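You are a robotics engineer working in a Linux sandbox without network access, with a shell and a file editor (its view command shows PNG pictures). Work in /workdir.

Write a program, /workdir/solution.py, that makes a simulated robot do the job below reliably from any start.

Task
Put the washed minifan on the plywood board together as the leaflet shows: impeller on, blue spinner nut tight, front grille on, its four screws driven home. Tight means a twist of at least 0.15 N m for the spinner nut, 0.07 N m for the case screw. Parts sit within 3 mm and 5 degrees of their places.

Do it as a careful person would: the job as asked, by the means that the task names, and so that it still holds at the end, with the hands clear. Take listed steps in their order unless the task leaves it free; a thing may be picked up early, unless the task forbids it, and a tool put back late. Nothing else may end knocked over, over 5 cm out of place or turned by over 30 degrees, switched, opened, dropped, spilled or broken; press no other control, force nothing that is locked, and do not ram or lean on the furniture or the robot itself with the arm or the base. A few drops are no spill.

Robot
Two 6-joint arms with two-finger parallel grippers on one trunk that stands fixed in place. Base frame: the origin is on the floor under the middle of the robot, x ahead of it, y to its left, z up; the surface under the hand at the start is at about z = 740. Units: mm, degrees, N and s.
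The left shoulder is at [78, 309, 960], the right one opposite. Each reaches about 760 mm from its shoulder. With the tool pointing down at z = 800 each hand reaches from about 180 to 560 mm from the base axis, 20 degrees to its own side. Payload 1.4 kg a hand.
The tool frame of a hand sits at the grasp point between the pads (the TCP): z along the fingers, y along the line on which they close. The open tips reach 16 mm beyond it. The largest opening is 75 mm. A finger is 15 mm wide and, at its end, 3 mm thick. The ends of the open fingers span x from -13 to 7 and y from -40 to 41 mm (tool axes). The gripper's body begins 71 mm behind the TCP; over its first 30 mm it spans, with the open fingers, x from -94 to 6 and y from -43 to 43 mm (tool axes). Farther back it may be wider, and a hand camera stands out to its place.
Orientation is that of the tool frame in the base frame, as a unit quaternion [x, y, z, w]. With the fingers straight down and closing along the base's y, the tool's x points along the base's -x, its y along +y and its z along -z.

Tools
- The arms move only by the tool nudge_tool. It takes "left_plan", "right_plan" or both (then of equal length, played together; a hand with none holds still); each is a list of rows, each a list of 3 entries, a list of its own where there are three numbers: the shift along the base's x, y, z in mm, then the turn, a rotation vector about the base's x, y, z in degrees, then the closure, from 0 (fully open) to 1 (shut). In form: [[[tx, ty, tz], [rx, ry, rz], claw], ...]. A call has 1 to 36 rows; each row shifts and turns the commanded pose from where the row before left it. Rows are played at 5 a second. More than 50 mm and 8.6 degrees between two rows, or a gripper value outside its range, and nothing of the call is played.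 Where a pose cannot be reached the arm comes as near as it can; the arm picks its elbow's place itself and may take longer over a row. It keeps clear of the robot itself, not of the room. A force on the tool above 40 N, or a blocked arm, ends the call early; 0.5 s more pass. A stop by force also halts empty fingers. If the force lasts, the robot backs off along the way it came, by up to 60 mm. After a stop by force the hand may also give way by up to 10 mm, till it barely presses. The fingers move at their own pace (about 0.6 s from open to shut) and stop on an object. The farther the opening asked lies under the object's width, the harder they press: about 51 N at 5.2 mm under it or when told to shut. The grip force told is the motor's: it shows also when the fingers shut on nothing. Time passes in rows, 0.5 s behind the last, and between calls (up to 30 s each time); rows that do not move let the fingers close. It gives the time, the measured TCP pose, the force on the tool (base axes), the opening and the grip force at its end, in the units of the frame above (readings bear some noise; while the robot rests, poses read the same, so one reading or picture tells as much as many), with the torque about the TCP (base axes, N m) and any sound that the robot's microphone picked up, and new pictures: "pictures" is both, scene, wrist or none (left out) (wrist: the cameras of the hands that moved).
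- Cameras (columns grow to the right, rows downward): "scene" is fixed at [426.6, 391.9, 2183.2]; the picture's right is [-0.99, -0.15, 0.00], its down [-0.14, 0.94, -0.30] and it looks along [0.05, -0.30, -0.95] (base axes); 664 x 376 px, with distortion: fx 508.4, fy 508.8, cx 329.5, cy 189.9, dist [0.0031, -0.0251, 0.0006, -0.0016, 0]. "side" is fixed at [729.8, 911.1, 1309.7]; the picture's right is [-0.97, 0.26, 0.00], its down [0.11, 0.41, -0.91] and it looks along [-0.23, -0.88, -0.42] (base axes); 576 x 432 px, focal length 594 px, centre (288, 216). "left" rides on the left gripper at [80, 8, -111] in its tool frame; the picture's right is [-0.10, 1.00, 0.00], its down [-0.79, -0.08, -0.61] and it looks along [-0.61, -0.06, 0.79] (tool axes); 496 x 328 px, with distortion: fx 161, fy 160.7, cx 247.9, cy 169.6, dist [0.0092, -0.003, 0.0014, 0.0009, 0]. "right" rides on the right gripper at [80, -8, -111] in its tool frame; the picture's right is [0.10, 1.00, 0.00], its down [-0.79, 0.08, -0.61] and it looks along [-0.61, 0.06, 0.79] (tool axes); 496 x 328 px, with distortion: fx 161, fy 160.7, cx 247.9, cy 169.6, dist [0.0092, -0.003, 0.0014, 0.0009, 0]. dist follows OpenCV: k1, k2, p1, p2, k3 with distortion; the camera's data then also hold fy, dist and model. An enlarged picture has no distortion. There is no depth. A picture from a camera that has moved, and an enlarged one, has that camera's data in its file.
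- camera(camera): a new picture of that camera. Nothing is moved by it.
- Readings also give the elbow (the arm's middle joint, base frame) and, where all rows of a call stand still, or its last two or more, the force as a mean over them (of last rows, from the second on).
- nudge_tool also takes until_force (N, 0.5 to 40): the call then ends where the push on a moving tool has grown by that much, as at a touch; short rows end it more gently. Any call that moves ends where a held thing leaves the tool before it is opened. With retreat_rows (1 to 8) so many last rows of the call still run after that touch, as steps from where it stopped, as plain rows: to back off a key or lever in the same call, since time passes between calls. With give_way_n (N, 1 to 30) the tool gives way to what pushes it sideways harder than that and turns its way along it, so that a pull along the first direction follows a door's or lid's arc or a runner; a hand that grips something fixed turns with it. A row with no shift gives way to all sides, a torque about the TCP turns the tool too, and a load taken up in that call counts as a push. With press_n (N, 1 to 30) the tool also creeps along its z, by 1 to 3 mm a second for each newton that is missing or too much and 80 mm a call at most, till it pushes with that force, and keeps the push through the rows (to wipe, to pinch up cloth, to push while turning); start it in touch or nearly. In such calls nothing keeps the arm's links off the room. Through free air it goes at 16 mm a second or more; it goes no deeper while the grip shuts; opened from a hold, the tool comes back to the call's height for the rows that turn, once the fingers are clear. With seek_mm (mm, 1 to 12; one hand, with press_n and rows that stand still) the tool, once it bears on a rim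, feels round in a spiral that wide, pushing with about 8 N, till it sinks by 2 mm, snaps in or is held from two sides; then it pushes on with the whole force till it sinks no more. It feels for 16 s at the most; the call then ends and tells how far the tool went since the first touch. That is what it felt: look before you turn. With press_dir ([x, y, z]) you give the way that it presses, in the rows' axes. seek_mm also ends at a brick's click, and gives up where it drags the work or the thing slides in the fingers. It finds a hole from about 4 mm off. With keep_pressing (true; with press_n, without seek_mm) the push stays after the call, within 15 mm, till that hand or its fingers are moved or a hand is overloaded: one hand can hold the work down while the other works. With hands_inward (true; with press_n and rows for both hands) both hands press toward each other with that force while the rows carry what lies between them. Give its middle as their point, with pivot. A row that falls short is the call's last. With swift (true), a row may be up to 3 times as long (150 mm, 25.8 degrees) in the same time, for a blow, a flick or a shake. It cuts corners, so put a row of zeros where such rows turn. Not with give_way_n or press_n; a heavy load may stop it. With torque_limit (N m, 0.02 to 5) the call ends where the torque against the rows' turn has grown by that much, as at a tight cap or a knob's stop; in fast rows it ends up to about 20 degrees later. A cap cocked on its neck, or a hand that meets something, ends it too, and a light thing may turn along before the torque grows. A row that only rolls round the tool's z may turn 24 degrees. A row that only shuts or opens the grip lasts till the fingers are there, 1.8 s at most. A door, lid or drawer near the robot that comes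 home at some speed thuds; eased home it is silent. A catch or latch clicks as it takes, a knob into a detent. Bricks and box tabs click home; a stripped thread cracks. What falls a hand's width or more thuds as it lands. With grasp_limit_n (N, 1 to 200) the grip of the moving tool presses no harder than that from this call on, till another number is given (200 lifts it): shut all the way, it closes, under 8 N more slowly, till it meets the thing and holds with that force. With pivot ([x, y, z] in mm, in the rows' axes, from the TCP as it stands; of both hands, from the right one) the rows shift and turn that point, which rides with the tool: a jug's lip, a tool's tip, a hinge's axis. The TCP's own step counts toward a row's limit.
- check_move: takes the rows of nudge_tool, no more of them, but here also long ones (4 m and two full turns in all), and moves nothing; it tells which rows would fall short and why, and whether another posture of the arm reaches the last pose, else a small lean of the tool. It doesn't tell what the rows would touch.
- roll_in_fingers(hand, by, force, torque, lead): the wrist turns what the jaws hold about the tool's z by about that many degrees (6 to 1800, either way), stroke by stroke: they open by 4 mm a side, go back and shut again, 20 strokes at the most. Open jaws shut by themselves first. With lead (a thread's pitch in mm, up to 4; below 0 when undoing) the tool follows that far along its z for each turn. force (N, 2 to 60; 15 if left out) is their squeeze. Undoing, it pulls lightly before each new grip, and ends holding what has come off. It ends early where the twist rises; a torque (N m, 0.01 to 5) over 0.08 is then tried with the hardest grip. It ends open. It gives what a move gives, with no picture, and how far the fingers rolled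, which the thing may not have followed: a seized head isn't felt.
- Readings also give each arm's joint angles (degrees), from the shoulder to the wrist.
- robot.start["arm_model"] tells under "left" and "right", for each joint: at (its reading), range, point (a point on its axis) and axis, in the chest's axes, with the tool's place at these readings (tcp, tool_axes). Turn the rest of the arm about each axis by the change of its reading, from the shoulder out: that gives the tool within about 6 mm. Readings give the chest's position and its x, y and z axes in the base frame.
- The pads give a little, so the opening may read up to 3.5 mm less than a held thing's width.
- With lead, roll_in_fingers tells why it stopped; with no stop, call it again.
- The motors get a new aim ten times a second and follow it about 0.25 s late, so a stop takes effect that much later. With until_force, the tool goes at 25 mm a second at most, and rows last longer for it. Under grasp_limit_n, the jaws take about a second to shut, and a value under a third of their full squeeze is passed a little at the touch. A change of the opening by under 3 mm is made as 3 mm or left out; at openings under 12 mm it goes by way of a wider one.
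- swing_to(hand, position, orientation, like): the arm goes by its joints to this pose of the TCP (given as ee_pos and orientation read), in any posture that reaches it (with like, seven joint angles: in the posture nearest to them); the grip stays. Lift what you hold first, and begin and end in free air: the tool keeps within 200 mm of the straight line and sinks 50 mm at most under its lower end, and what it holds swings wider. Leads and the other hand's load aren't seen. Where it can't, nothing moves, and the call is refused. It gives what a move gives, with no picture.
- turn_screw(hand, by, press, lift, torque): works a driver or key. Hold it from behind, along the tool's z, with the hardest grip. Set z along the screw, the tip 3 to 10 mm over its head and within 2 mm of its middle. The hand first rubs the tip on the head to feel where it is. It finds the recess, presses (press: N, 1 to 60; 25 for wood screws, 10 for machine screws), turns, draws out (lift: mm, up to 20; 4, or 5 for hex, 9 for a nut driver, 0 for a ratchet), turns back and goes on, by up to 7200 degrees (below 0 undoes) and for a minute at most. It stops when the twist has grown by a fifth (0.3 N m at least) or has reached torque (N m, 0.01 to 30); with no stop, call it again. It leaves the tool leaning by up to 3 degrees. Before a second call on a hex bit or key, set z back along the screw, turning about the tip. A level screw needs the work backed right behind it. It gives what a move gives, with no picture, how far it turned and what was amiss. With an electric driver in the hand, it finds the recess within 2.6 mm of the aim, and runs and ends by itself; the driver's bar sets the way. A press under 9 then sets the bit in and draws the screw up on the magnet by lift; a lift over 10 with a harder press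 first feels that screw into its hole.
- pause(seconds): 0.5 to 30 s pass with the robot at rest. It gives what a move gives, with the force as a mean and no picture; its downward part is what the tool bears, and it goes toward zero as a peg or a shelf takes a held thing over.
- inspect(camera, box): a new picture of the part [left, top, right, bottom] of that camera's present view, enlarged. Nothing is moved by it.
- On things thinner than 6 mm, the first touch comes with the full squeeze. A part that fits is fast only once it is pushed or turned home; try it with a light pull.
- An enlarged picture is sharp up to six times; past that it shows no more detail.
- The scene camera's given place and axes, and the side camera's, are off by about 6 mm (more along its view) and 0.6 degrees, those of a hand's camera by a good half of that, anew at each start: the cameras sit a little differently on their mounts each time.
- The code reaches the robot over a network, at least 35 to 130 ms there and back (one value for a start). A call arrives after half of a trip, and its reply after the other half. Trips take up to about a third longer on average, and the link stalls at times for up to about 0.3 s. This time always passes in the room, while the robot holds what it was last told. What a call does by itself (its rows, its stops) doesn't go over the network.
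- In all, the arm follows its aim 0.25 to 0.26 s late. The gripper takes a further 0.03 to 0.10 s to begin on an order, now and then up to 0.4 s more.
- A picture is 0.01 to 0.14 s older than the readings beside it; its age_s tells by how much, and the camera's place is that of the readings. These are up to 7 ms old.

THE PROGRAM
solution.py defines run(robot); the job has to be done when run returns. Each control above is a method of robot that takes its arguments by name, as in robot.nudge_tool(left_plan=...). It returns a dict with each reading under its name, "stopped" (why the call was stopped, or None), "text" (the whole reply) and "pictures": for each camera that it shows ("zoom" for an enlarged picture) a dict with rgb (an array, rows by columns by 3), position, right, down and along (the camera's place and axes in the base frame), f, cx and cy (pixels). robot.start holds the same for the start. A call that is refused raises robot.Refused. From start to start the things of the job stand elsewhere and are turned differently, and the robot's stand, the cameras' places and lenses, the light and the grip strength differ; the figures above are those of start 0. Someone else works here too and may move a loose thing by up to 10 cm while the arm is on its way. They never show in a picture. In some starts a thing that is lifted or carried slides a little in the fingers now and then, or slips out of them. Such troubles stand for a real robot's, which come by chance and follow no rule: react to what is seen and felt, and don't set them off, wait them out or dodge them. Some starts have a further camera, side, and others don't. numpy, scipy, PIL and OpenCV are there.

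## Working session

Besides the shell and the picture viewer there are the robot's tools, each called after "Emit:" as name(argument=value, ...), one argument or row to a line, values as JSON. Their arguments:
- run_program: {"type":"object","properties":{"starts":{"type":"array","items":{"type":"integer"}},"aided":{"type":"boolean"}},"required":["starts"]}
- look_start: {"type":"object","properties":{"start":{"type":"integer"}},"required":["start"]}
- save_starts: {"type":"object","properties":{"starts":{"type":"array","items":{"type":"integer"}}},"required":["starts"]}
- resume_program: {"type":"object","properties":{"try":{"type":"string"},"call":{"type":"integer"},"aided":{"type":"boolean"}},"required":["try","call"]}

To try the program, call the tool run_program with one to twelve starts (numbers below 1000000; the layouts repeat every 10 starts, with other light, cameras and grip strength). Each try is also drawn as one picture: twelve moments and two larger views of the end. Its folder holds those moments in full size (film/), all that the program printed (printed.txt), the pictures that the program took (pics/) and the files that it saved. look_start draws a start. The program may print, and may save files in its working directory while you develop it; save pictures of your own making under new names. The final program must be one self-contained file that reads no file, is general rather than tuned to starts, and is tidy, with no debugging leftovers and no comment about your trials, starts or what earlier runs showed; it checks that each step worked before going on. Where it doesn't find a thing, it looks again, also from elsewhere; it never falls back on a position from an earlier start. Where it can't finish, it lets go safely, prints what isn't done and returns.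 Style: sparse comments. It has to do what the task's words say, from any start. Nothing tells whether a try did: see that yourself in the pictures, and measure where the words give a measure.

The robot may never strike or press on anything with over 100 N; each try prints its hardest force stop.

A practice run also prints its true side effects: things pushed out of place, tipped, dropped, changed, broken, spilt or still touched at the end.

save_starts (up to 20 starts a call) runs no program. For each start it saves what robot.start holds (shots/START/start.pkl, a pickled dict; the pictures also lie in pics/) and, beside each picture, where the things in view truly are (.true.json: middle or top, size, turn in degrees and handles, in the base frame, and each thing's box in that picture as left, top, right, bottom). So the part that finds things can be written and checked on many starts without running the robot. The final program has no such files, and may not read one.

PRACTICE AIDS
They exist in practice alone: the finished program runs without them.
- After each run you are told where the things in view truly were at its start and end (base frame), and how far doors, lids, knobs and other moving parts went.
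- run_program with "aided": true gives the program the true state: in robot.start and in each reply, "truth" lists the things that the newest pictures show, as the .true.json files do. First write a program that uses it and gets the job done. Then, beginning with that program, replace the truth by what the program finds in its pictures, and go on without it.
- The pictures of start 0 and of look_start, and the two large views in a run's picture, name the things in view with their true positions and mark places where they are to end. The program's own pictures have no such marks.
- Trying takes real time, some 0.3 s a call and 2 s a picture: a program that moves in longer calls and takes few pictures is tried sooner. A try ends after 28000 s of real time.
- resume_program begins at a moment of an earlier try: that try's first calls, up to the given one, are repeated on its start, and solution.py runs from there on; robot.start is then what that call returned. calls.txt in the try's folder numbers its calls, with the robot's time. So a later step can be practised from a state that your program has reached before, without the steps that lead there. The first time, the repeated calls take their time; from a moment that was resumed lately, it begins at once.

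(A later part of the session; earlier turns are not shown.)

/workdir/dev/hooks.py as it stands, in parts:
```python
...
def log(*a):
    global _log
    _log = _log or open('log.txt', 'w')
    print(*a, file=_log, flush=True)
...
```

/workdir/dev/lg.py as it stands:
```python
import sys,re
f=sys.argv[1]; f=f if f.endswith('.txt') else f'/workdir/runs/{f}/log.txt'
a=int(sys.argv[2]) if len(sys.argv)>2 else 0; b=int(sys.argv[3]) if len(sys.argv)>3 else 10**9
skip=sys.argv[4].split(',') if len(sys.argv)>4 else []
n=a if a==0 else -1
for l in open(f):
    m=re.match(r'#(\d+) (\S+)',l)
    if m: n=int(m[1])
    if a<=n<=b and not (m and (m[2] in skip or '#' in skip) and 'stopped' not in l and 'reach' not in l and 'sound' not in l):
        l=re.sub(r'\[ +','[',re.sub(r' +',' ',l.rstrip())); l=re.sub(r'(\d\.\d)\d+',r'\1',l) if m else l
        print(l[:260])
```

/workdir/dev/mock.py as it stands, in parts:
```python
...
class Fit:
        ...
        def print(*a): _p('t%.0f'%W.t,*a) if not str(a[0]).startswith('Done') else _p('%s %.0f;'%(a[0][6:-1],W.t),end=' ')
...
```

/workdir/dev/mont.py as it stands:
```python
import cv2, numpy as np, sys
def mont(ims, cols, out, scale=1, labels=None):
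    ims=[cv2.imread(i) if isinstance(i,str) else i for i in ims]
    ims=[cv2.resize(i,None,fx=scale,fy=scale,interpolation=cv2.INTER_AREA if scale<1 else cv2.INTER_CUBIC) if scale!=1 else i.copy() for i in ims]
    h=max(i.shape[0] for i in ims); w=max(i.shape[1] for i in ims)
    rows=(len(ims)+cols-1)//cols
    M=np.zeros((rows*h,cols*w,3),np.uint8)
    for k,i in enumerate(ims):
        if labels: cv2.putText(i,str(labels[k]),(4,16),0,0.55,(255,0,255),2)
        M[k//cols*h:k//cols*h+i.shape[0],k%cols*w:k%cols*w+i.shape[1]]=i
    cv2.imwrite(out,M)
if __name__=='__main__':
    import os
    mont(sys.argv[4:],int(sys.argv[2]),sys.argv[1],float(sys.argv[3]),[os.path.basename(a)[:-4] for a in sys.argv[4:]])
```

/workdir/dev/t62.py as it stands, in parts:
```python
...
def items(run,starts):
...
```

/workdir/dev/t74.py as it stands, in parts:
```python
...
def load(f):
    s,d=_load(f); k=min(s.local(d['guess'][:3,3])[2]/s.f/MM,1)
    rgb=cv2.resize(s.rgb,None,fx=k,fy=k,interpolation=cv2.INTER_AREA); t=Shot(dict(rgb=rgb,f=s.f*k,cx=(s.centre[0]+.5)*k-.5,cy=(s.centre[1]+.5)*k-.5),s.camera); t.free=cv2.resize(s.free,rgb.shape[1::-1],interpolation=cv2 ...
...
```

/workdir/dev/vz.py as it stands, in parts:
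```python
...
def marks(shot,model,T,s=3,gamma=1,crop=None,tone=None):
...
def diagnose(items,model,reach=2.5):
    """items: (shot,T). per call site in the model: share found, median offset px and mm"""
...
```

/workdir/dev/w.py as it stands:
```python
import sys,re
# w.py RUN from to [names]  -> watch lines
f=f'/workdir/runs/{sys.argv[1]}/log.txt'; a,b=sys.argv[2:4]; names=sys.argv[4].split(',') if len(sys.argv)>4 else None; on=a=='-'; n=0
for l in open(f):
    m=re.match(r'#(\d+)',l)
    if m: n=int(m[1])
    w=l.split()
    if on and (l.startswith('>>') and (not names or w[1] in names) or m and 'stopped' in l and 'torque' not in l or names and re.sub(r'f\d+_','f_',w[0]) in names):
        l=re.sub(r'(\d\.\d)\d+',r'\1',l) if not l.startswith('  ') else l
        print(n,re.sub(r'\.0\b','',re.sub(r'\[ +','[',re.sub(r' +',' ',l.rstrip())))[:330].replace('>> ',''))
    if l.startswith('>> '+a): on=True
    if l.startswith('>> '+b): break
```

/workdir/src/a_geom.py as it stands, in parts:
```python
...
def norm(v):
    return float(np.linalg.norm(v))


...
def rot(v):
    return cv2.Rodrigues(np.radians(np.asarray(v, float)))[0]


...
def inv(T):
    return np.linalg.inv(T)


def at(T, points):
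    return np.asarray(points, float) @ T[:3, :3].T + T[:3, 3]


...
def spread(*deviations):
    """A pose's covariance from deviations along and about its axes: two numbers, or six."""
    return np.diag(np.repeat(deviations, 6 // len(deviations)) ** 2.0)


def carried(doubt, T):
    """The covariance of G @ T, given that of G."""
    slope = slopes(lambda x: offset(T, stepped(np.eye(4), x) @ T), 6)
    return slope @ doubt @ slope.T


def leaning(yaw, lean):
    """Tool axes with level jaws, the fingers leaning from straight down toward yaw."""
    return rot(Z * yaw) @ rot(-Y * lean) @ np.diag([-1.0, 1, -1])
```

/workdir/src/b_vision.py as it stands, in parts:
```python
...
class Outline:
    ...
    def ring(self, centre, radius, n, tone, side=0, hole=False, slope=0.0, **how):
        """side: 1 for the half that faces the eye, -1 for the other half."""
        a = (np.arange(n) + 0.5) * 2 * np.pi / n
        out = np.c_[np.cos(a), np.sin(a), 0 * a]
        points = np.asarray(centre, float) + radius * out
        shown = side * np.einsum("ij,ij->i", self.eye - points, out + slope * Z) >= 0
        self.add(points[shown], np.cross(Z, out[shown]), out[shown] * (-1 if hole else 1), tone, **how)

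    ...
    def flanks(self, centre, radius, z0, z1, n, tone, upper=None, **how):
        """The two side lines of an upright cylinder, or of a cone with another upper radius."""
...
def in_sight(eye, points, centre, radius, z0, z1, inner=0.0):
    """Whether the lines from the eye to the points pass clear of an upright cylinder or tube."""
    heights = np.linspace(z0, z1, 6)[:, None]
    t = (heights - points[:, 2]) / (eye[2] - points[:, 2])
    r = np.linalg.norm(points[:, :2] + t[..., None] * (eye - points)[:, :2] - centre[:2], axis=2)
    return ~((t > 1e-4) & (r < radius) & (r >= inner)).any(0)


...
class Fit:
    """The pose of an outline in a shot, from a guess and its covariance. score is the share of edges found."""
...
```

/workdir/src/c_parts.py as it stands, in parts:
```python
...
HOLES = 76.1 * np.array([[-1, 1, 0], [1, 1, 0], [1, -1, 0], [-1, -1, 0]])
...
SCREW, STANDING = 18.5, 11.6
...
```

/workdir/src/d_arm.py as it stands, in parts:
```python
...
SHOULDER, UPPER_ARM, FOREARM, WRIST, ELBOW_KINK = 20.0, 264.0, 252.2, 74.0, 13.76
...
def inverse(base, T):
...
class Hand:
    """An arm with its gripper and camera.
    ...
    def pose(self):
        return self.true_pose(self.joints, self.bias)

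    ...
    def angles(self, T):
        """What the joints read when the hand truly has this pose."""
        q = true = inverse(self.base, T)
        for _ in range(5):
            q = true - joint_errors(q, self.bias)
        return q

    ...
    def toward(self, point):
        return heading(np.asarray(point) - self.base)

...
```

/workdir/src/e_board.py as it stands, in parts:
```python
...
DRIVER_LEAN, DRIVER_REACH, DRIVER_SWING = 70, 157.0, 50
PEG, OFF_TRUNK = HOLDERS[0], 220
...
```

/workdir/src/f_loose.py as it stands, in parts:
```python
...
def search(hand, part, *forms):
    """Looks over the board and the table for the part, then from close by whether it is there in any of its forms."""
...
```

View /workdir/runs/039_start13/film.png

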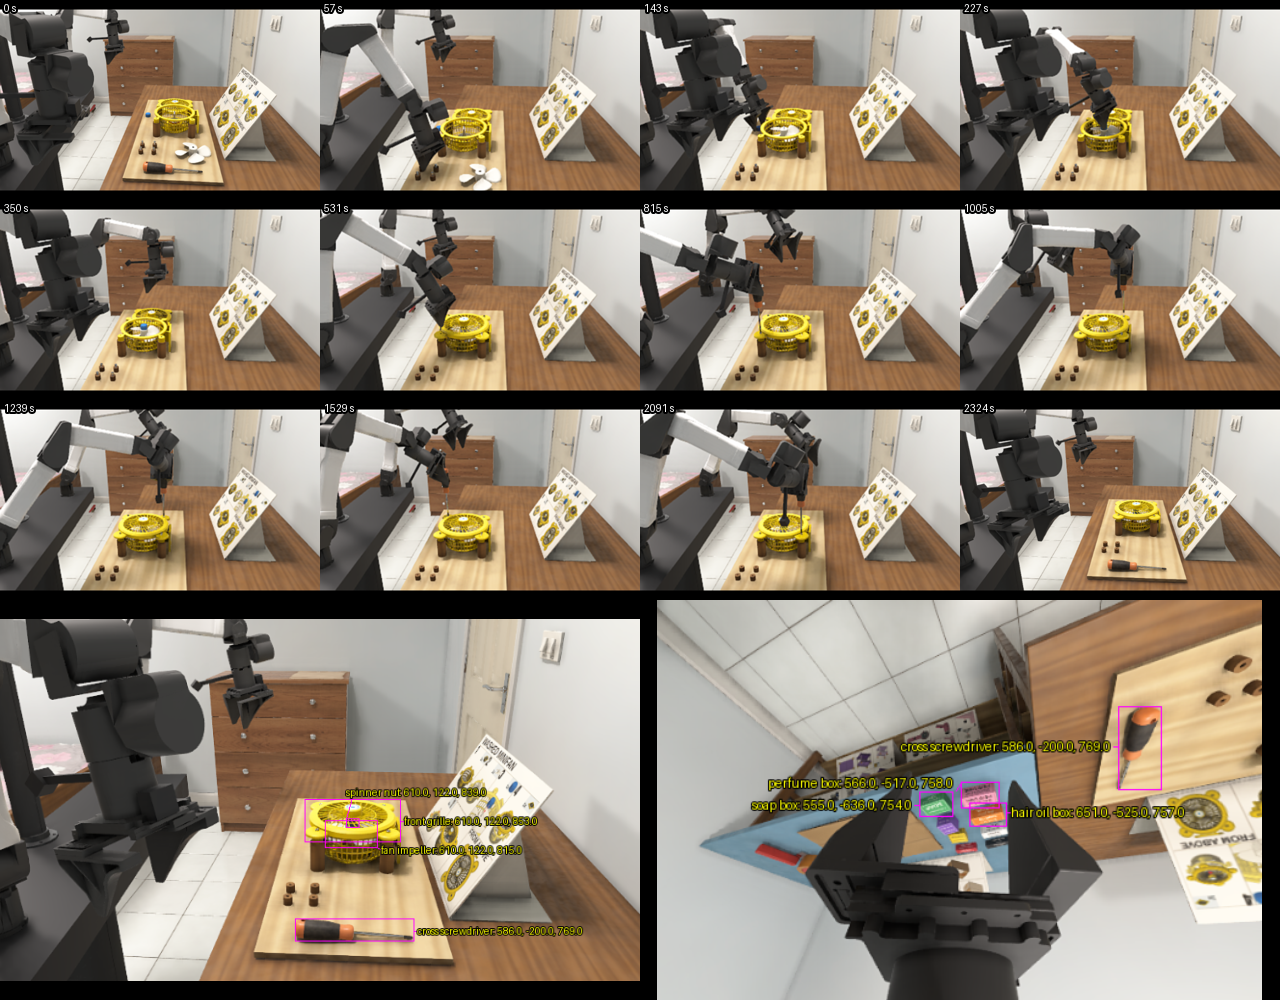

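```bash
cd /workdir && python3 - <<'E'
import re,glob,numpy as np
for f in sorted(glob.glob('runs/03[789]_*/log.txt')):
    out=[];cur=[]
    for l in open(f):
        m=re.match(r'#\d+ slide_board .* F \[(.*?)\]',l)
        if m: v=np.array(m[1].split(),float); cur.append(np.hypot(*v[:2]))
        elif l.startswith('>> slide_board'):
            w=re.search(r'\[(.*?)\]',l); out.append('%d:%d/%d(%d)'%(np.linalg.norm(np.array(w[1].split(),float)) if w else -1,np.median(cur or [0]),max(cur or [0]),len(cur))); cur=[]
    print(f[5:16],*out)
E
```

```text
037_start20 110:14/14(5) 17:11/11(1) 110:16/19(5)
037_start21 114:12/14(5) 112:16/22(6) 20:12/14(4)
037_start22 119:14/15(6) 114:17/20(6) 12:15/19(5) 18:12/14(4)
037_start23 189:15/16(8) 176:17/24(8)
037_start24 158:14/16(8) 143:15/19(6)
037_start25 113:11/12(6) 13:8/10(2) 13:12/12(3) 110:16/19(6) 25:12/14(4)
037_start26 151:12/15(7) 149:15/16(6)
037_start27 116:14/15(6) 103:16/21(6) 34:11/12(4)
037_start28 124:13/13(6) 121:17/21(6)
037_start29 158:13/14(7) 155:16/23(7)
037_start30 114:12/13(5) 17:12/12(3) 113:16/21(5)
037_start33 189:14/14(8) 184:15/18(8)
038_start24 158:14/16(7) 147:16/21(7)
038_start40 107:12/14(5) 13:11/11(3) 105:17/18(5)
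038_start41 114:13/14(6) 106:15/16(5)
038_start42 117:15/16(6) 107:19/22(5)
038_start43 189:13/16(8) 187:13/21(8)
038_start44 158:13/14(7) 146:15/22(7) 13:11/14(3)
038_start45 113:11/12(5) 13:12/12(3) 111:16/21(6)
038_start46 151:12/13(7) 146:15/20(8) 25:14/16(4)
038_start47 116:11/12(5) 107:13/24(6) 33:14/15(4)
038_start48 117:11/13(5) 107:15/23(7) 32:11/13(3)
038_start49 151:12/13(6) 144:15/22(7)
038_start51 114:13/13(5) 110:18/22(6) 23:9/10(2)
039_start13 189:13/13(8) 201:15/29(11) 24:15/16(4)
039_start2/ 119:13/14(6) 109:17/24(6)
039_start22 119:14/15(6) 130:17/24(6)
039_start41 114:13/13(5) 103:16/20(6) 29:12/14(4)
039_start45 107:13/14(5) 13:11/12(4) 100:17/24(6) 22:10/13(3)
039_start51 114:13/14(5) 108:16/21(6) 28:13/14(3)
039_start60 113:12/14(5) 17:12/13(3) 109:14/16(5)
039_start64 158:14/16(7) 141:16/22(7)
039_start66 151:13/14(7) 142:13/20(7)
039_start67 116:14/16(6) 99:16/23(5)
039_start68 124:14/17(7) 116:17/20(7) 31:12/15(3)
039_start69 158:12/13(6) 150:16/23(7)
```

```bash
cd /workdir && python3 - <<'E'
import re,glob,numpy as np
np.set_printoptions(precision=0,suppress=True,linewidth=200)
for f in sorted(glob.glob('runs/03[89]_*/log.txt'))[::2]:
    cur=[]
    for l in open(f):
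        m=re.match(r'#\d+ slide_board .* at \[(.*?)\].* F \[(.*?)\]',l)
        if m: v=np.array(m[2].split(),float); cur.append('%d/%d(%d)'%(np.hypot(*v[:2]),v[2],float(m[1].split()[2])+68))
        elif l.startswith('>> slide_board'):
            if len(cur)>4: print(f[5:16],*cur)
            cur=[]
E
```

```text
038_start24 8/-1(2) 14/0(3) 14/0(2) 14/0(2) 13/0(2) 14/0(2) 16/0(2)
038_start24 15/6(1) 19/0(1) 16/3(1) 15/0(1) 16/-4(2) 21/0(1) 17/-3(2)
038_start41 14/0(1) 12/1(1) 14/0(0) 13/0(0) 12/0(0) 13/0(0)
038_start41 11/2(2) 15/0(2) 15/-5(3) 16/-3(3) 7/-9(4)
038_start43 12/-2(0) 12/0(0) 13/0(0) 16/0(0) 10/0(0) 13/0(-1) 14/0(-1) 14/0(0)
038_start43 15/-1(0) 9/7(1) 13/0(1) 6/-11(3) 21/2(1) 5/-12(3) 19/3(2) 13/-3(3)
038_start45 11/-1(2) 11/0(2) 12/0(2) 11/1(2) 12/-1(1)
038_start45 21/5(1) 19/9(1) 12/-3(2) 17/0(2) 9/-4(3) 15/0(3)
038_start47 11/-1(1) 12/0(0) 11/0(1) 10/0(1) 12/-1(0)
038_start47 13/11(0) 14/11(0) 22/10(0) 5/-12(4) 24/7(0) 8/-11(4)
038_start49 10/-1(0) 12/0(0) 12/0(0) 10/0(0) 12/-1(0) 13/0(0)
038_start49 15/8(0) 20/10(0) 9/-11(1) 19/4(0) 12/-7(1) 22/2(0) 12/-3(2)
039_start13 12/0(2) 8/-3(1) 13/-2(2) 13/1(1) 13/0(2) 13/0(2) 13/0(2) 5/-1(0)
039_start13 15/2(0) 12/1(0) 21/5(0) 29/9(0) 2/0(0) 0/-3(0) 11/-12(15) 19/2(4) 24/6(3) 20/8(3) 14/-4(4)
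039_start22 15/0(0) 13/0(0) 15/0(0) 14/0(0) 15/0(0) 7/8(0)
039_start22 18/9(-1) 21/10(-1) 16/8(0) 6/-13(2) 24/8(0) 7/-8(2)
039_start45 11/-1(4) 14/0(5) 14/0(4) 13/0(4) 13/0(4)
039_start45 17/8(1) 24/9(1) 17/2(2) 9/-9(3) 18/1(2) 13/-5(3)
039_start60 11/1(2) 9/0(2) 14/0(2) 12/-1(1) 12/1(1)
039_start60 12/4(2) 14/-3(2) 15/0(2) 16/0(2) 14/-2(3)
039_start66 12/0(1) 13/0(0) 13/0(0) 13/0(0) 11/0(0) 14/0(0) 14/3(0)
039_start66 9/8(1) 20/5(1) 17/0(1) 16/0(2) 10/-8(2) 13/-4(2) 12/0(2)
039_start68 14/0(2) 12/0(1) 13/0(1) 12/0(1) 15/3(0) 17/2(0) 17/5(1)
039_start68 20/3(1) 17/5(1) 12/5(2) 10/-5(3) 18/-1(3) 18/-2(2) 8/-12(6)
```

```bash
cd /workdir && cat > dev/t90.py <<'E'
import re,glob,pickle
for f in sorted(glob.glob('/workdir/src/*.py')): exec(compile(open(f).read(),f,'exec'))
np.set_printoptions(precision=1,suppress=True,linewidth=200)
for f in sorted(glob.glob('runs/03[89]_*/log.txt')):
    L=open(f).read().split('\n'); idx=[i for i,l in enumerate(L) if l.startswith('>> drive_screw ')]
    if len(idx)<2: continue
    seg=L[idx[0]:idx[1]]; ts=[int(L[i].split()[2][1:]) for i in idx if 'FAILED' not in L[i]]
    # last right-hand meta before driving
    k=[i for i,l in enumerate(L) if l.startswith('>> put_screws')][0]
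    name=[l.split()[0] for l in L[:k] if re.match(r'\s+f\d+_',l)][-1]
    m=pickle.load(open(f[:-7]+name+'.pkl','rb'))['meta']
    h=Hand.__new__(Hand); h.base,h.bias,h.board=m['base'],m['bias'],m['board']
    p=at(h.board,HOLES[0]+15*Z)
    Ts=[pose(p+DRIVER_REACH*Z,leaning(h.toward(p)+s,DRIVER_LEAN)) for s in (45,0,-45)]
    print(f[5:16],'dt',np.diff(ts),'sets',sum(l.startswith('>> strokes') for l in seg),'dist %.0f'%norm((p-h.base)[:2]),'read',np.array([h.angles(T)[2]-ELBOW_KINK for T in Ts]),'true',np.array([inverse(h.base,T)[2]-ELBOW_KINK for T in Ts]),'trunk %.0f'%(at(h.board,(330,-55,0))[0]-OFF_TRUNK),h.bias[3:6])
E
python3 dev/t90.py
```

```text
038_start24 dt [347 307 304] sets 5 dist 607 read [37.7 64.6 37.7] true [45.9 72.7 45.9] trunk 19 [-6.7  0.2  2.6]
038_start40 dt [478 332 341] sets 7 dist 596 read [50.1 75.9 50.7] true [51.3 76.5 51.3] trunk 13 [-0.9  1.  -5.9]
038_start42 dt [386 295 386] sets 5 dist 616 read [40.9 69.2 39.8] true [41.3 69.7 41.3] trunk 273 [-0.1  2.7 -1.5]
038_start43 dt [369 311 314] sets 5 dist 606 read [47.2 72.7 44.3] true [46.3 73.  46.3] trunk 178 [1.  2.6 1.9]
038_start44 dt [359 316 354] sets 5 dist 608 read [37.5 64.5 37.5] true [45.3 72.4 45.3] trunk 20 [-6.6  0.2  2.5]
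038_start45 dt [446 319 332] sets 8 dist 598 read [57.1 80.6 56.3] true [50.3 75.8 50.3] trunk 30 [ 3.9 -1.4 -2.6]
038_start46 dt [347 312 336] sets 5 dist 604 read [39.6 69.6 42.7] true [47.3 73.7 47.3] trunk 112 [-4.   2.  -3.5]
038_start47 dt [320 298 318] sets 4 dist 605 read [41.5 71.6 45.9] true [46.9 73.4 46.9] trunk 153 [-3.1 -1.9  0.1]
038_start48 dt [343 312 322] sets 5 dist 612 read [38.9 68.6 39.4] true [43.1 70.9 43.1] trunk 19 [-2.1  1.3  0.9]
038_start49 dt [507 337 312] sets 13 dist 616 read [40.3 69.1 39.7] true [41.2 69.7 41.2] trunk 173 [-0.1  1.6  0.2]
038_start51 dt [560 433] sets 7 dist 602 read [40.1 69.7 42.9] true [48.3 74.4 48.3] trunk 18 [-5.  -1.1 -2.5]
039_start13 dt [470 387 368] sets 6 dist 591 read [55.4 78.4 52.1] true [53.6 78.2 53.6] trunk 163 [0.9 2.8 1.6]
039_start22 dt [326 317 304] sets 4 dist 597 read [50.6 75.5 49.2] true [50.6 76.  50.6] trunk 234 [-0.3  2.7 -1.5]
039_start41 dt [340 320 295] sets 4 dist 609 read [36.4 66.8 38.5] true [44.9 72.1 44.9] trunk 24 [-5.1 -1.1 -2.5]
039_start45 dt [647 329 353] sets 14 dist 602 read [55.4 79.6 55.1] true [48.3 74.4 48.3] trunk 23 [ 4.4 -1.2 -2.5]
039_start51 dt [687 335 341] sets 9 dist 604 read [39.4 68.9 41.9] true [47.6 73.9 47.6] trunk 19 [-4.9 -1.2 -2.5]
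039_start60 dt [404 342 330] sets 7 dist 597 read [49.5 75.6 50.3] true [50.8 76.2 50.8] trunk 19 [-0.8  1.1 -5.5]
039_start64 dt [624 346 303] sets 11 dist 614 read [34.6 62.6 34.6] true [42.3 70.4 42.3] trunk 28 [-6.6 -0.   2.8]
039_start66 dt [313 307 295] sets 4 dist 606 read [39.  69.  41.8] true [46.5 73.2 46.5] trunk 115 [-4.   2.  -3.4]
039_start67 dt [405 305 316] sets 6 dist 612 read [38.4 69.9 43.7] true [43.2 70.9 43.2] trunk 162 [-3.1 -1.9 -0.1]
039_start68 dt [472 316 365] sets 7 dist 608 read [40.7 69.7 40.7] true [45.3 72.3 45.3] trunk 22 [-2.   1.2  1.1]
039_start69 dt [701 289 308] sets 16 dist 608 read [44.2 71.3 43. ] true [45.6 72.6 45.6] trunk 173 [-0.5  1.6  0.2]
```

```bash
cd /workdir && python3 dev/lg.py 039_start69 697 822 travel,settle | grep -v "f[0-9]*_\|>> turn" | sed 's/ gap.*//; s/ r at / /; s/\[(\[.*//; s/array//g' | cut -c1-150 | head -120
```

```text
>> sight_tip (([-0.32, 1.12, 1.05]), ([-0.19, 0.15, -0.4 ])) 
>> correct 2.20 [1.47 -0.2 17.17] [146.83 -0.31 64.98] [-0.91 -0.02 -0.41]
>> aim t937 [-76.1 76.1] top 14.73 spot 14.30 [1.47 -0.2 17.17] tilt 0.5 [146.83 -0.31 64.98] 
#700 strokes t949.5 [-77.3 72.8 177.6 ] err [0.1 0.5 -1.7] [0.1 0.3 0.1] F [-4.2 -0.9 -2.8] M [-0.0, 0.0, 0.0]
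>> sight_tip (([-0.2 , 1.1 , 0.97]), ([1.59, -0.52, -0.72])) 
>> correct 1.08 [0.04 -1.55 2.72] [147.21 0.34 64.21] [-0.91 -0.02 -0.41]
#702 hover t951.4 [-77.4 74.3 179.9 ] err [0.8 -0.2 0.5] [-0.0 0.3 0.0] F [2. -0.2 0.1] M [0.0, 0.0, -0.0]
>> sight_tip (([-0.31, 1.14, 1.01]), ([1.65, 0.54, -1.98])) 
>> correct 0.80 [-0.09 -0.73 4.95] [147.08 1. 64.65] [-0.91 -0.02 -0.41]
#704 land t954.0 [-75.2 73.8 170.9] err [13.1 10.0 29.6] [4.1 -6.8 2.1] F [2.3 -0.5 11.2] M [-0.1, 0.1, -0.0]
>> land t954 [2.34 -1.26 -4.04] 11.2 -0.02
#705 turn t955.4 [-76.3 71.1 170.3 ] err [20.6 12.4 40.6] [4.1 -9.5 1.1 ] F [0.5 -0.1 11.2] M [-0.1, 0.1, 0.0]
#706 turn t956.8 [-77.5 72.1 170.4] err [20.6 11.0 38.6] [4.1 -8.4 0.0] F [-1. -0.8 7.3] M [0.0, -0.2, 0.0]
#707 turn t958.1 [-79.5 74.1 170.7] err [12.9 3.0 27. ] [1.5 -6.4 -1.1 ] F [-1.2 -0.7 7.9] M [0.0, 0.0, 0.0]
#708 lift t961.1 [-76.5 74.9 180.0] err [0.7 -0.6 0.8] [-0.0 -0.0 -0.0] F [0.1 0.6 0.4] M [0.0, 0.0, 0.0]
>> sight_tip (([-0.34, 1.15, 1.27]), ([-4.83, 3.72, 1.03])) 
>> correct 5.04 [-3.4 4.15 5.45] [145.27 -1.63 68.55] [-0.91 -0.02 -0.41]
#710 strokes t962.2 [-72.8 72.5 185.5] err [1.5 -0.4 -1.1] [0.0 -0.1 -0.1] F [-0.6 0. -2.8] M [-0.0, -0.0, -0.0]
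>> strokes t962 False
>> sight_tip (([0.08, 0.11, 0.27]), ([-4.32, 0.67, -0.42])) 
>> sight_tip (([-0.36, 0.82, 0.51]), ([-0.28, -0.15, -0.8 ])) 
>> correct 4.46 [-3.63 -0.39 12.15] [142.71 1.02 71.05] [-0.9 -0.01 -0.44]
>> aim t962 [-76.1 76.1] top 14.19 spot 14.12 [-3.63 -0.39 12.15] tilt 2.1 [142.71 1.02 71.05] 
#719 strokes t974.1 [-73.7 73.5 178.7] err [-1.4 -0.7 0.6] [0.2 0.0 -0.0] F [-1.8 -1.1 -1.3] M [-0.0, -0.0, 0.0]
>> sight_tip (([-0.33, 0.83, 0.52]), ([2.7 , 1.31, 0.53])) 
>> correct 2.29 [2.51 -0.88 5.34] [143.48 0.01 69.14] [-0.9 -0.01 -0.44]
#721 hover t976.0 [-76.9 72.7 177.6] err [-1.3 0.2 -0.1] [-0.0 -0.2 0.3] F [-0.9 -0.9 -1.7] M [-0.0, -0.0, -0.0]
>> sight_tip (([-0.29, 0.81, 0.43]), ([3.04, 1.84, -1.3 ])) 
>> correct 0.83 [0.61 -0.26 4.39] [143.74 -0.41 68.48] [-0.9 -0.01 -0.44]
#723 land t978.9 [-74.7 72.6 169.1] err [12.4 9.8 28.0] [3.4 -7.1 2.1] F [3.8 1.4 8.5] M [0.0, -0.1, 0.0]
>> land t979 [5.17 0.08 -4.08] 8.5 0.01
#724 turn t980.3 [-76.8 71.8 167.9] err [21.6 12.4 37.7] [3.4 -9.0 1.5] F [2.7 1.6 8.7] M [0.0, -0.1, 0.0]
#725 turn t981.6 [-78.8 72.7 167.8] err [20.5 11.3 37.0] [3.6 -8.1 -0.1] F [-1.1 -2.2 7.2] M [0.0, -0.1, 0.0]
#726 turn t983.0 [-80.6 74.7 167.3] err [13.1 3.8 25.0] [1.5 -5.5 -1.0] F [-1.1 -2.9 6.7] M [-0.0, -0.1, 0.0]
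#727 lift t986.0 [-78.4 73.5 179.8] err [-0.0 0.7 2.2] [-0.1 -0.3 -0.2 ] F [-0.1 -0.1 0.2] M [0.0, 0.0, -0.0]
>> sight_tip (([-0.21, 0.32, 0.51]), ([3.71, 4.65, -2.24])) 
>> correct 1.63 [-0.94 2.31 6.86] [143.43 -1.95 68.9 ] [-0.9 -0.01 -0.44]
#729 hover t988.5 [-77.1 71.9 175.4] err [-0.1 -0.2 -2.0] [-0.3 0.1 -0.1] F [3.9 0.7 0. ] M [0.0, 0.0, 0.0]
>> sight_tip (([-0.22, 0.26, 0.42]), ([0.68, -0.11, -0.52])) 
>> correct 0.36 [1.34 -0.74 2.44] [143.52 -1.63 68.77] [-0.9 -0.01 -0.44]
#731 hover t990.4 [-77.1 72.0 179.0] err [-0.4 -0.2 1.5] [0.0 0.0 0.1] F [1.5 0. 0.7] M [-0.0, 0.0, -0.0]
>> sight_tip (([-0.21, 0.33, 0.41]), ([-0.11, -0.91, -0.31])) 
>> correct 0.68 [0.17 -1.19 5.98] [143.56 -0.96 68.8 ] [-0.9 -0.01 -0.44]
#733 land t992.3 [-75.5 72.8 167.1] err [13.4 10.7 26.5] [3.7 -6.7 1.8] F [1.2 0. 11.2] M [-0.1, 0.0, -0.0]
>> land t992 [3.51 -0.72 -5.91] 11.2 -0.04
#734 lift t993.6 [-77.1 73.7 184.3] err [0.6 -0.3 -0.7] [0.2 -0.0 0.2] F [-6.1 -1.7 -2.8] M [0.0, -0.0, -0.0]
>> strokes t994 False
>> sight_tip (([-0.28, 0.04, 0.23]), ([-1.48, 3.93, 0.33])) 
>> sight_tip (([-0.38, 0.74, 0.55]), ([5.26, 5.32, -2. ])) 
>> correct 2.50 [-1.35 2.18 13.13] [141.46 -2.31 68.92] [-0.9 -0.01 -0.44]
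>> aim t994 [-76.1 76.1] top 14.16 spot 13.95 [-1.35 2.18 13.13] tilt 0.6 [141.46 -2.31 68.92] 
#743 strokes t1006.2 [-77.0 72.1 175.1] err [-0.8 0.4 -0.6] [-0.0 0.0 0.2] F [2.8 -0.3 -0.8] M [-0.0, 0.0, 0.0]
>> sight_tip (([-0.32, 0.69, 0.41]), ([-0.41, -0.65, -1.13])) 
>> correct 1.37 [-1.27 -1.89 3.7 ] [141.12 -1.38 69.87] [-0.9 -0.01 -0.44]
#745 hover t1008.1 [-76.2 74.0 177.4] err [0.4 0.6 1.6] [0.0 -0.0 -0.4] F [0.7 0.2 -0.5] M [-0.0, 0.0, 0.0]
>> sight_tip (([-0.38, 0.75, 0.5 ]), ([1.02, -1.65, -0.31])) 
>> correct 1.58 [0.25 -0.72 6.02] [141.67 -0.29 68.87] [-0.9 -0.01 -0.44]
#747 land t1010.0 [-74.2 74.6 167.2] err [12.7 10.2 27.8] [3.8 -6.5 2.0] F [-2.5 0. 6.4] M [0.1, -0.0, -0.0]
>> land t1010 [3.97 -0.75 -4.25] 6.4 -0.05
#748 turn t1011.4 [-76.0 72.0 166.8 ] err [21.1 13.1 38.7] [4.1 -9.1 1.2] F [1.7 1.4 9.4] M [-0.0, 0.0, 0.0]
#749 turn t1012.7 [-77. 72.9 166.1] err [20.9 11.3 37.8] [3.8 -8.3 0.0] F [-2.4 -1.1 7.9] M [0.0, -0.0, 0.0]
#750 turn t1014.1 [-78.0 74.6 167.3] err [13.8 2.8 27.5] [1.8 -6.3 -1.3] F [0.8 1.2 11.5] M [0.0, 0.2, 0.0]
#751 lift t1017.1 [-76.8 74.7 174.1] err [-0.2 0.2 -1.6 ] [-0.3 0.1 -0.1] F [3.4 1.4 -0.1] M [0.0, 0.0, -0.0]
>> sight_tip (([-0.27, 1.17, 1.31]), ([-0.22, -0.64, -0.81])) 
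>> correct 0.96 [0.26 -1.25 2.82] [141.49 0.48 69.42] [-0.9 -0.01 -0.44]
#753 land t1019.0 [-74.0 74.7 167.3] err [12.0 10.6 28.2] [3.9 -6.6 1.9] F [0.9 -0.9 9.4] M [-0.0, 0.0, 0.0]
>> land t1019 [3. -1.07 -4.06] 9.4 0.01
#754 turn t1020.4 [-74.3 72.8 167.1] err [21.7 12.5 38.8] [4.2 -9.2 1. ] F [3. 0.6 8.1] M [0.0, -0.0, 0.0]
#755 turn t1021.7 [-76.3 73.3 166.3] err [21.6 11.6 38.2] [4.1 -8.3 -0.0] F [-1.8 -1.9 6.9] M [0.0, -0.2, 0.0]
#756 turn t1023.3 [-78.8 73.5 166.9] err [14.0 4.5 27.1] [1.8 -6.4 -1.4 ] F [-1.3 -2.5 6.6] M [0.0, -0.0, 0.0]
#757 lift t1026.3 [-76.1 76.1 178.2 ] err [0.4 0.1 2.5 ] [0.0 -0.0 -0.1 ] F [0. -0.8 -0.7] M [-0.0, -0.0, 0.0]
>> sight_tip (([-0.32, 1.15, 1.49]), ([2.97, 3.67, -1.66])) 
>> correct 1.29 [-0.57 1.71 7.1 ] [141.25 -0.76 69.68] [-0.9 -0.01 -0.44]
#759 hover t1029.2 [-75.0 75.4 174.4] err [0.8 -0.9 -1.1] [-0.0 0.2 -0.0] F [3.4 1.3 0.9] M [-0.0, 0.0, -0.0]
>> sight_tip (([-0.36, 1.19, 1.4 ]), ([1.09, -0.97, -0.93])) 
>> correct 1.12 [1.24 -0.7 3.24] [141.52 0.26 69.31] [-0.9 -0.01 -0.44]
#761 hover t1031.1 [-75.9 75.5 175.0] err [0.0 -0.1 -0.6] [0.0 0.2 0.0] F [0.9 1.3 0.1] M [0.0, 0.0, 0.0]
>> sight_tip (([-0.41, 1.15, 1.36]), ([3.74, 2.37, -2.52])) 
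>> correct 0.13 [0.27 -0.37 3.84] [141.54 0.15 69.24] [-0.9 -0.01 -0.44]
#763 land t1034.1 [-74.3 75.1 169.9 ] err [12.9 10.7 30.8] [4.1 -7.3 1.9] F [2.7 -0.1 10.4] M [-0.1, 0.0, -0.0]
>> land t1034 [2.08 1.44 -1.25] 10.4 -0.05
#764 lift t1035.5 [-75.5 75.6 184.5] err [0.1 -0.6 1.4] [0.1 -0.6 -0. ] F [-5.9 -0.4 -2.5] M [-0.0, -0.0, 0.0]
>> strokes t1036 False
>> sight_tip (([0.15, 0.08, -0.04]), ([0.69, 2.73, -0.4 ])) 
>> sight_tip (([-0.21, 0.09, 0.57]), ([0.41, 2.02, -0.27])) 
>> correct 2.39 [0.6 4.21 13.11] [142.07 -2.17 68.98] [-0.9 -0.01 -0.44]
>> aim t1036 [-76.1 76.1] top 13.68 spot 13.60 [0.6 4.21 13.11] tilt 0.5 [142.07 -2.17 68.98] 
#773 strokes t1047.3 [-77.2 72.0 175.4] err [-0.4 0.3 -0.5] [-0.1 0.2 -0.0] F [4.2 0.3 1. ] M [-0.0, 0.0, 0.0]
>> sight_tip (([-0.18, -0.01, 0.39]), ([-0.09, -0.15, -1.06])) 
>> correct 1.04 [-0.59 -1.73 3.9 ] [141.76 -1.57 69.78] [-0.9 -0.01 -0.44]
#775 hover t1049.2 [-76.5 72.9 174.9 ] err [-0.1 0.5 -1.1] [-0.2 0.2 0.0] F [1.8 -0.3 -0.5] M [0.0, 0.0, -0.0]
>> sight_tip (([-0.22, -0.06, 0.48]), ([0.09, -0.6 , -0.56])) 
>> correct 0.65 [-0.07 -1.36 3.24] [141.74 -0.95 69.95] [-0.9 -0.01 -0.44]
#777 land t1051.2 [-74.3 72.9 167.9 ] err [12.9 11.2 28.6] [4.0 -7.1 2.0] F [3.9 0.7 9.3] M [0.0, -0.0, -0.0]
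>> land t1051 [2.19 0.13 -3.73] 9.3 -0.01
#778 turn t1052.6 [-75.9 70.8 166.5] err [21.8 13.1 38.3] [3.9 -9.6 1.4 ] F [3.2 2.1 8.2] M [0.1, -0.1, 0.0]
#779 turn t1054.0 [-78.5 71.6 166.1] err [20.4 11.8 38.3] [3.9 -8.5 0.1] F [-0.9 -1.4 8.7] M [0.0, -0.0, 0.0]
#780 turn t1055.5 [-80.0 73.9 166.6] err [13.7 3.2 26.8] [1.4 -6.3 -1.2] F [-3.2 -3.4 7.8] M [0.0, 0.0, -0.0]
#781 lift t1058.5 [-75.3 73.6 175. ] err [-0.1 -0.4 -0.9] [0.0 0.2 -0.2] F [2.7 0.6 -0.7] M [-0.0, 0.0, -0.0]
>> sight_tip (([-0.3 , 0.03, 0.54]), ([1.14, 0.22, -0.82])) 
>> correct 0.32 [0.56 -0.92 3.5 ] [141.84 -0.68 69.8 ] [-0.9 -0.01 -0.44]
#783 land t1060.4 [-74. 72.7 168.2] err [12.2 10.8 29.0] [3.8 -7.3 2.3] F [4.4 0.8 8.4] M [0.0, -0.1, 0.0]
>> land t1060 [3.04 0.29 -3.25] 8.4 0.02
#784 turn t1061.8 [-76.4 71.4 166.8] err [21.8 13.2 39.3 ] [3.8 -9.4 1.6 ] F [2.6 0.9 8.4] M [0.0, -0.0, 0.0]
#785 turn t1063.2 [-77.8 72.6 165.9] err [20.5 11.1 38.7] [3.9 -8.5 0.1 ] F [-1.8 -1.7 9.5] M [-0.0, 0.1, 0.0]
#786 turn t1064.5 [-79.7 73.9 166.8 ] err [13.7 3.4 27.0] [1.5 -6.1 -1.1] F [-2.3 -1.6 8.1] M [-0.0, -0.0, 0.0]
#787 lift t1067.5 [-75.9 73.7 174.6 ] err [-0.2 -0.0 -1.2] [0.1 0.0 -0.1] F [-3.9 -1.6 -1.8] M [0.0, 0.0, 0.0]
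>> sight_tip (([-0.06, 0.06, 0.32]), ([1.57, -0.38, -0.25])) 
>> correct 1.21 [0.94 -0.87 3.28] [142.34 -0.34 68.75] [-0.9 -0.01 -0.44]
#789 land t1069.4 [-74.2 73.1 167.3] err [11.9 9.7 28.3] [3.9 -6.8 2.5] F [-0.8 0.7 6. ] M [0.1, -0.1, 0.0]
>> land t1069 [3.91 -0.84 -3.98] 6.0 0.03
#790 turn t1070.8 [-76.7 71.7 166.7 ] err [20.5 12.5 39.6] [3.9 -9.1 1.7 ] F [1.7 -0.1 8.5] M [-0.0, 0.0, 0.0]
#791 turn t1072.2 [-77.8 72.9 166.2] err [19.6 11.0 39.0] [4.0 -8.1 0.3] F [-1.4 -1.8 6.4] M [0.0, -0.1, 0.0]
#792 turn t1073.6 [-80.0 73.9 167.2] err [12.3 4.5 28.0] [1.6 -6.2 -1.0] F [1.8 2.2 9.5] M [0.0, 0.1, 0.0]
#793 lift t1076.5 [-76.5 74.3 175.5 ] err [-0.2 -0.5 -0.1] [-0.0 -0.0 0.1] F [1.4 0.2 -0.5] M [-0.0, -0.0, 0.0]
>> sight_tip (([-0.17, 0.09, 0.49]), ([-8.23, 3.31, 0.52])) 
>> correct 7.52 [-6.22 2.98 4.36] [139.19 -2.5 75.23] [-0.9 -0.01 -0.44]
#795 strokes t1078.6 [-70.9 72.5 184.8] err [1.1 0.5 1.7] [0.0 -0.4 0.1] F [3.6 1.5 -0.3] M [0.0, -0.0, 0.0]
>> strokes t1079 False
>> sight_tip (([-0.76, -0.08, -0.06]), ([-4.34, 1.17, 0.03])) 
```

```bash
cd /workdir && cat dev/cover.py; for r in runs/03[347]_*; do grep -H "DROPPED" $r/log.txt | cut -c1-70; grep -A0 "^>> search .* screw " $r/log.txt | sed 's/.*on board/      on board/' | cut -c1-60; done
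```

```text
import sys; sys.argv=['x']
src=open('/workdir/dev/mock.py').read().split("if __name__")[0]; exec(src)
for n in (0,2,4,9):
    W=World(n); L,R=Hand(W,'left'),Hand(W,'right'); draw_board(L,R); part=LYING_SCREW
    R.can=lambda *g: min(map(R.room,g))>=2 and not any(W.short('right',T) for T in g)
    print(n)
    for y in range(120,-221,-30):
        row=''
        for x in range(-120,331,30):
            if np.hypot(x,y)<115 or np.linalg.norm(abs(np.array([x,y]))-76.1)<36: row+='  #'; continue
            ok=0
            for a in range(0,180,20):
                seen=R.board@shift(x,y,-87-14*(abs(y)>165))@spin(a)@part.rest
                ok+=any(comes_down(R,lying_grip(part,turn,lean)(seen)) for lean in (0,20,35,-20) for turn in (0,180))
            row+='%3d'%ok
        print('%4d'%y,row,flush=True)
runs/033_start10/log.txt:>> DROPPED impeller [199.75  75.14  67.07] [(
runs/033_start10/log.txt:>> DROPPED spinner nut [-121.91 -140.75    7.
runs/033_start10/log.txt:>> DROPPED grille [-241.27  -24.     74.05] [
runs/033_start10/log.txt:>> DROPPED screw [168.6  -75.34  24.87] [('ca
runs/033_start10/log.txt:>> DROPPED screw [ 135.42 -112.82   28.48] [(
runs/033_start13/log.txt:>> DROPPED screw [168.46 -73.58  19.2 ] [('ca
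runs/033_start13/log.txt:>> DROPPED screw [183.88 -34.84  15.83] [('ca
runs/033_start13/log.txt:>> DROPPED screw [128.6  -59.67  71.4 ] [('ca
>> search FAILED the screw was not found
>> search FAILED the screw was not found
>> search FAILED the screw was not found
>> search FAILED the screw was not found
>> search FAILED the screw was not found
>> search FAILED the screw was not found
>> search FAILED the screw was not found
runs/034_start10/log.txt:>> DROPPED screw [170.05 -75.24  23.93] [('ca
runs/034_start10/log.txt:>> DROPPED screw [134.14 -64.24  61.75] [('ca
      on board [156.92 -85.23 -84.39] 61.08010757655694 [('c
--
      on board [144.23 -64.41 -81.17] -153.51264257395738 [(
--
>> search FAILED the screw was not found
runs/034_start13/log.txt:>> DROPPED screw [169.34 -71.    22.91] [('ca
runs/034_start13/log.txt:>> DROPPED screw [183.05 -32.54  16.13] [('ca
runs/034_start13/log.txt:>> DROPPED screw [124.1  -60.54  68.52] [('ca
      on board [183.67 -27.18 -77.75] 0.09360315387322117 [(
--
      on board [122.8  -53.35 -80.03] -8.744958622702843 [('
--
      on board [168.99 -52.2  -84.59] -25.912737113801 [('ca
--
      on board [123.04 -53.26 -79.48] -21.291992450925548 [(
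--
      on board [122.88 -52.95 -79.64] -21.596202620777444 [(
--
      on board [123.51 -53.25 -79.15] -22.338585765027382 [(
--
      on board [123.13 -53.54 -78.82] -18.99125521328431 [('
--
      on board [122.95 -53.1  -79.58] -15.622842399146911 [(
--
      on board [122.21 -53.56 -80.13] 1.339862922775907 [('c
>> search FAILED the screw was not found
>> search FAILED the screw was not found
runs/037_start21/log.txt:>> DROPPED screw [ 118.92 -118.95   40.42] [(
      on board [ 116.64 -117.27  -77.26] 65.6397709495492 [(
      on board [ 217.47 -128.74  -77.53] -124.73829332543153
--
      on board [ 216.65 -125.59  -77.63] -122.69227930453754
--
      on board [ 216.53 -125.6   -77.76] -130.70877586890055
--
>> search FAILED the screw was not found
runs/037_start26/log.txt:>> DROPPED screw [144.55 -49.57  56.13] [('ca
      on board [142.32 -46.82 -77.54] 13.414143483269644 [('
runs/037_start27/log.txt:>> DROPPED screw [ 175.88 -132.8   -14.53] [(
runs/037_start30/log.txt:>> DROPPED screw [174.28 -38.5   23.02] [('ca
      on board [171.76 -40.36 -77.56] -2.346193002482707 [('
runs/037_start33/log.txt:>> DROPPED screw [117.27 -15.96  70.  ] [('ca
      on board [124.85  -8.47 -82.46] -68.62004793757136 [('
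```

```bash
cd /workdir && sed -i 's/for lean in (0,20,35,-20) for turn in (0,180))/for lean in (0,20,-10,35,-20,45) for turn in (0,180,30,210,-30,150))/; s/for n in (0,2,4,9)/for n in (0,2)/; s/range(120,-221,-30)/range(100,-201,-20)/; s/range(-120,331,30)/range(-60,261,20)/' dev/cover.py && OMP_NUM_THREADS=1 timeout 570 python3 dev/cover.py; python3 dev/w.py 037_start21 put_grille return_driver take,search,DROPPED,lay,stand_screw,set_in | cut -c1-200 | grep -v "False 2[12]" | head -30
```

```text
0
 100   #  #  #  #  #  #  #  #  #  8  9  9  9  9  9  9  9
  80   #  #  #  #  #  #  #  #  #  5  9  9  9  9  9  9  9
  60   #  #  #  #  #  #  #  #  #  7  9  9  9  9  9  9  9
  40   #  #  #  #  #  #  #  #  #  4  9  9  9  9  9  9  9
  20   #  #  #  #  #  #  #  #  #  5  9  9  9  9  9  9  9
   0   #  #  #  #  #  #  #  #  #  4  9  9  9  9  9  9  9
 -20   #  #  #  #  #  #  #  #  #  6  9  9  9  9  9  9  9
 -40   #  #  #  #  #  #  #  #  #  4  9  9  9  9  9  9  9
 -60   #  #  #  #  #  #  #  #  #  5  9  9  9  9  9  9  9
 -80   #  #  #  #  #  #  #  #  #  4  9  6  0  8  0  7  9
-100   #  #  #  #  #  #  #  #  #  9  9  9  8  9  9  9  9
-120   5  6  6  6  7  6  6  7  8  9  9  7  7  9  7  7  9
-140   8  8  9  9  9  9  9  9  9  9  9  8  3  9  4  9  9
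-160   9  9  9  9  9  9  9  9  9  9  9  9  9  9  9  9  9
-180   9  9  9  9  9  9  9  9  9  9  9  9  9  9  9  8  6
-200   9  9  9  9  9  9  9  9  9  9  9  9  9  9  8  6  0
2
 100   #  #  #  #  #  #  #  #  #  1  6  7  8  8  8  9  9
  80   #  #  #  #  #  #  #  #  #  3  6  7  8  8  9  9  9
  60   #  #  #  #  #  #  #  #  #  5  7  8  9  9  9  9  9
  40   #  #  #  #  #  #  #  #  #  5  8  9  9  9  9  9  9
  20   #  #  #  #  #  #  #  #  #  5  9  9  9  9  9  9  9
   0   #  #  #  #  #  #  #  #  #  6  9  9  9  9  9  9  9
 -20   #  #  #  #  #  #  #  #  #  6  9  9  9  9  9  9  9
 -40   #  #  #  #  #  #  #  #  #  6  9  9  9  9  9  9  9
 -60   #  #  #  #  #  #  #  #  #  6  9  9  9  9  9  9  9
 -80   #  #  #  #  #  #  #  #  #  6  9  4  3  6  0  8  9
-100   #  #  #  #  #  #  #  #  #  8  9  9  9  9  9  9  9
-120   3  3  5  3  6  2  2  1  8  9  9  7  7  9  8  9  9
-140   9  9  9  9  9  9  9  9  9  9  9  7  2  9  0  9  9
-160   9  9  9  9  9  9  9  9  9  9  9  9  9  9  9  9  9
-180   9  9  9  9  9  9  9  9  9  9  9  9  9  9  9  9  9
-200   9  9  9  9  9  9  9  9  9  9  9  9  9  9  9  9  9
246 take t388 screw True 7.8 [12.9 0 26.3]
265 set_in t410 True [-76.1 76.1] [-0.9 -0.8 -0.5] [1.1 0.8 0.6] [(array([0.6, -8.3, 6. ]), -142, 2)]
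270 stand_screw t419 True [([609, -64, 846], -142, 0)]
279 take t429 screw True 7.8 [10.5 0 27.4]
283 DROPPED screw [118.9 -118.9 40.4] [('case scre', [([338, -70, 763], -133, 0), ([296, -174, 773], -133, 0), ([260, -140, 773], -133, 0)])]
283 set_in t434 False [-76.1 -76.1] [190.4 -42.3 15.6] [0.4 0.5 0. ] []
289 lay t439 screw
289 stand_screw t439 False []
301 take t450 screw True 7.8 [10.7 -0 27.5]
320 set_in t471 True [-76.1 -76.1] [-0.5 0 -0.6 ] [1.9 0. 3.7] [(array([-1.1, -8.2, 5. ]), -121, 0)]
325 stand_screw t479 True [([499, 41, 846], -122, 0)]
336 take t489 screw True 7.8 [8.5 0.1 28.1]
361 set_in t518 True [76.1 76.1] [-0.7 -1.1 -0.5] [0.3 0.8 6.4] [(array([0, -8.1, 5. ]), -175, 0)]
366 stand_screw t527 True [([505, -173, 846], -176, 0)]
378 search t540 screw [339.3 -67.7 763.9] on board [116.6 -117.2 -77.2] 65.6 [('case scre', [([338, -70, 763], -133, 0), ([499, 42, 846], -121, 0), ([505, -173, 846], -176, 0)])]
388 take t551 screw True 7.8 [9 0 27.4 ]
401 set_in t566 True [76.1 -76.1] [0.1 -0. -0.1] [-0.4 -0.6 5.6] [(array([-0.5, -9.3, 5. ]), 176, 0)]
406 stand_screw t575 True [([395, -69, 846], 176, 0)]
431 take t591 screw False 15.6 None
456 take t607 screw False 16.1 None
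491 search t629 screwdriver [279.6 -304 760.7] on board [328.4 1.9 -79.9] 136.3 [('cross scr', [([279, -303, 769], -43, 0)])]
510 take t641 screwdriver True 32.5 [-157.4 0.5 17.6]
518 lay t651 screwdriver
523 search t657 screwdriver [321.6 -273.1 764.7] on board [277.1 11 -75.9] 135.8 [('cross scr', [([324, -275, 769], -43, 0)])]
532 take t670 screwdriver True 32.5 [136.8 0.1 73.5]
550 lay t703 screwdriver
555 search t712 screwdriver [328.1 -276.7 764.8] on board [275.2 18.2 -75.8] 137 [('cross scr', [([331, -278, 769], -42, 0)])]
573 take t725 screwdriver True 32.8 [-156.3 0.1 11.1]
581 lay t735 screwdriver
586 search t741 screwdriver [283.3 -306.5 760.5] on board [327.7 6.3 -80.1] 134.4 [('cross scr', [([283, -306, 769], -45, 0)])]
```

```bash
cd /workdir && cat > dev/t91.py <<'E'
exec(open('/workdir/dev/vz.py').read())
def upturned(o):
    o.ring((SCREW - 4) * Z, 4.4, 32, "metal", keep=lambda p: in_sight(-o.eye, -p, 0 * Z, 2.8, 5 - SCREW, 0))
    o.ring(0 * Z, 2, 16, "metal", side=-1)
    o.ring(0 * Z, 1.9, 16, "light", side=1)
    o.flanks(0 * Z, 2.5, 1.5, 6, 4, "metal")
rest=pose(SCREW*Z,rot(180*X))
ims=[];items=[]
for n in (116,123,127,170,177,181,225,232,236,277,284,288,119,130,184,291):
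    shot,d=load('runs/039_start2/f%03d_fallen_screw.pkl'%n)
    f=Fit(shot,upturned,d['guess']@rest,carried(spread(6.7,6.7,2,.6,.6,.1),rest),9)
    print(n,'%.2f'%f.score,f.count,at(inv(d['meta']['board']),f.pose[:3,3]))
    if len(ims)<12: items.append((shot,f.pose))
    ims.append(cv2.resize(marks(shot,upturned,f.pose,6,crop=10),(240,280)))
diagnose(items,upturned)
mont(ims,6,'v/a.png')
E
python3 dev/t91.py
```

```text
116 0.77 49 [144.24 -53.19 -67.23]
123 0.75 49 [144.12 -53.16 -67.32]
127 0.75 49 [144.14 -53.76 -66.94]
170 0.81 49 [143.32 -54.15 -67.13]
177 0.72 49 [142.58 -54.16 -67.19]
181 0.76 49 [143.68 -53.86 -67.4 ]
225 0.77 49 [143.1  -54.62 -67.11]
232 0.77 49 [142.9  -54.2  -66.99]
236 0.79 48 [143.85 -54.8  -67.  ]
277 0.75 49 [142.41 -54.67 -67.43]
284 0.73 48 [143.3  -54.34 -67.58]
288 0.78 48 [143.31 -54.38 -67.32]
119 0.10 49 [  40.76 -166.17  -82.47]
130 0.09 51 [396.84 292.8  -82.45]
184 0.23 50 [393.4  293.   -82.54]
291 0.20 51 [393.02 293.75 -82.54]
 297 found 1.00 px  0.45 mm  0.16 mad 0.27 con 0.15 | o.ring((SCREW - 4) * Z, 4.4, 32, "metal", keep=lambda p: in_sight(-o.eye, -p, 0 
  99 found 1.00 px  0.06 mm  0.02 mad 0.18 con 0.18 | o.ring(0 * Z, 2, 16, "metal", side=-1)
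  93 found 1.00 px -0.93 mm -0.32 mad 0.36 con 0.35 | o.ring(0 * Z, 1.9, 16, "light", side=1)
  96 found 0.98 px  0.21 mm  0.07 mad 0.49 con 0.15 | o.flanks(0 * Z, 2.5, 1.5, 6, 4, "metal")
```

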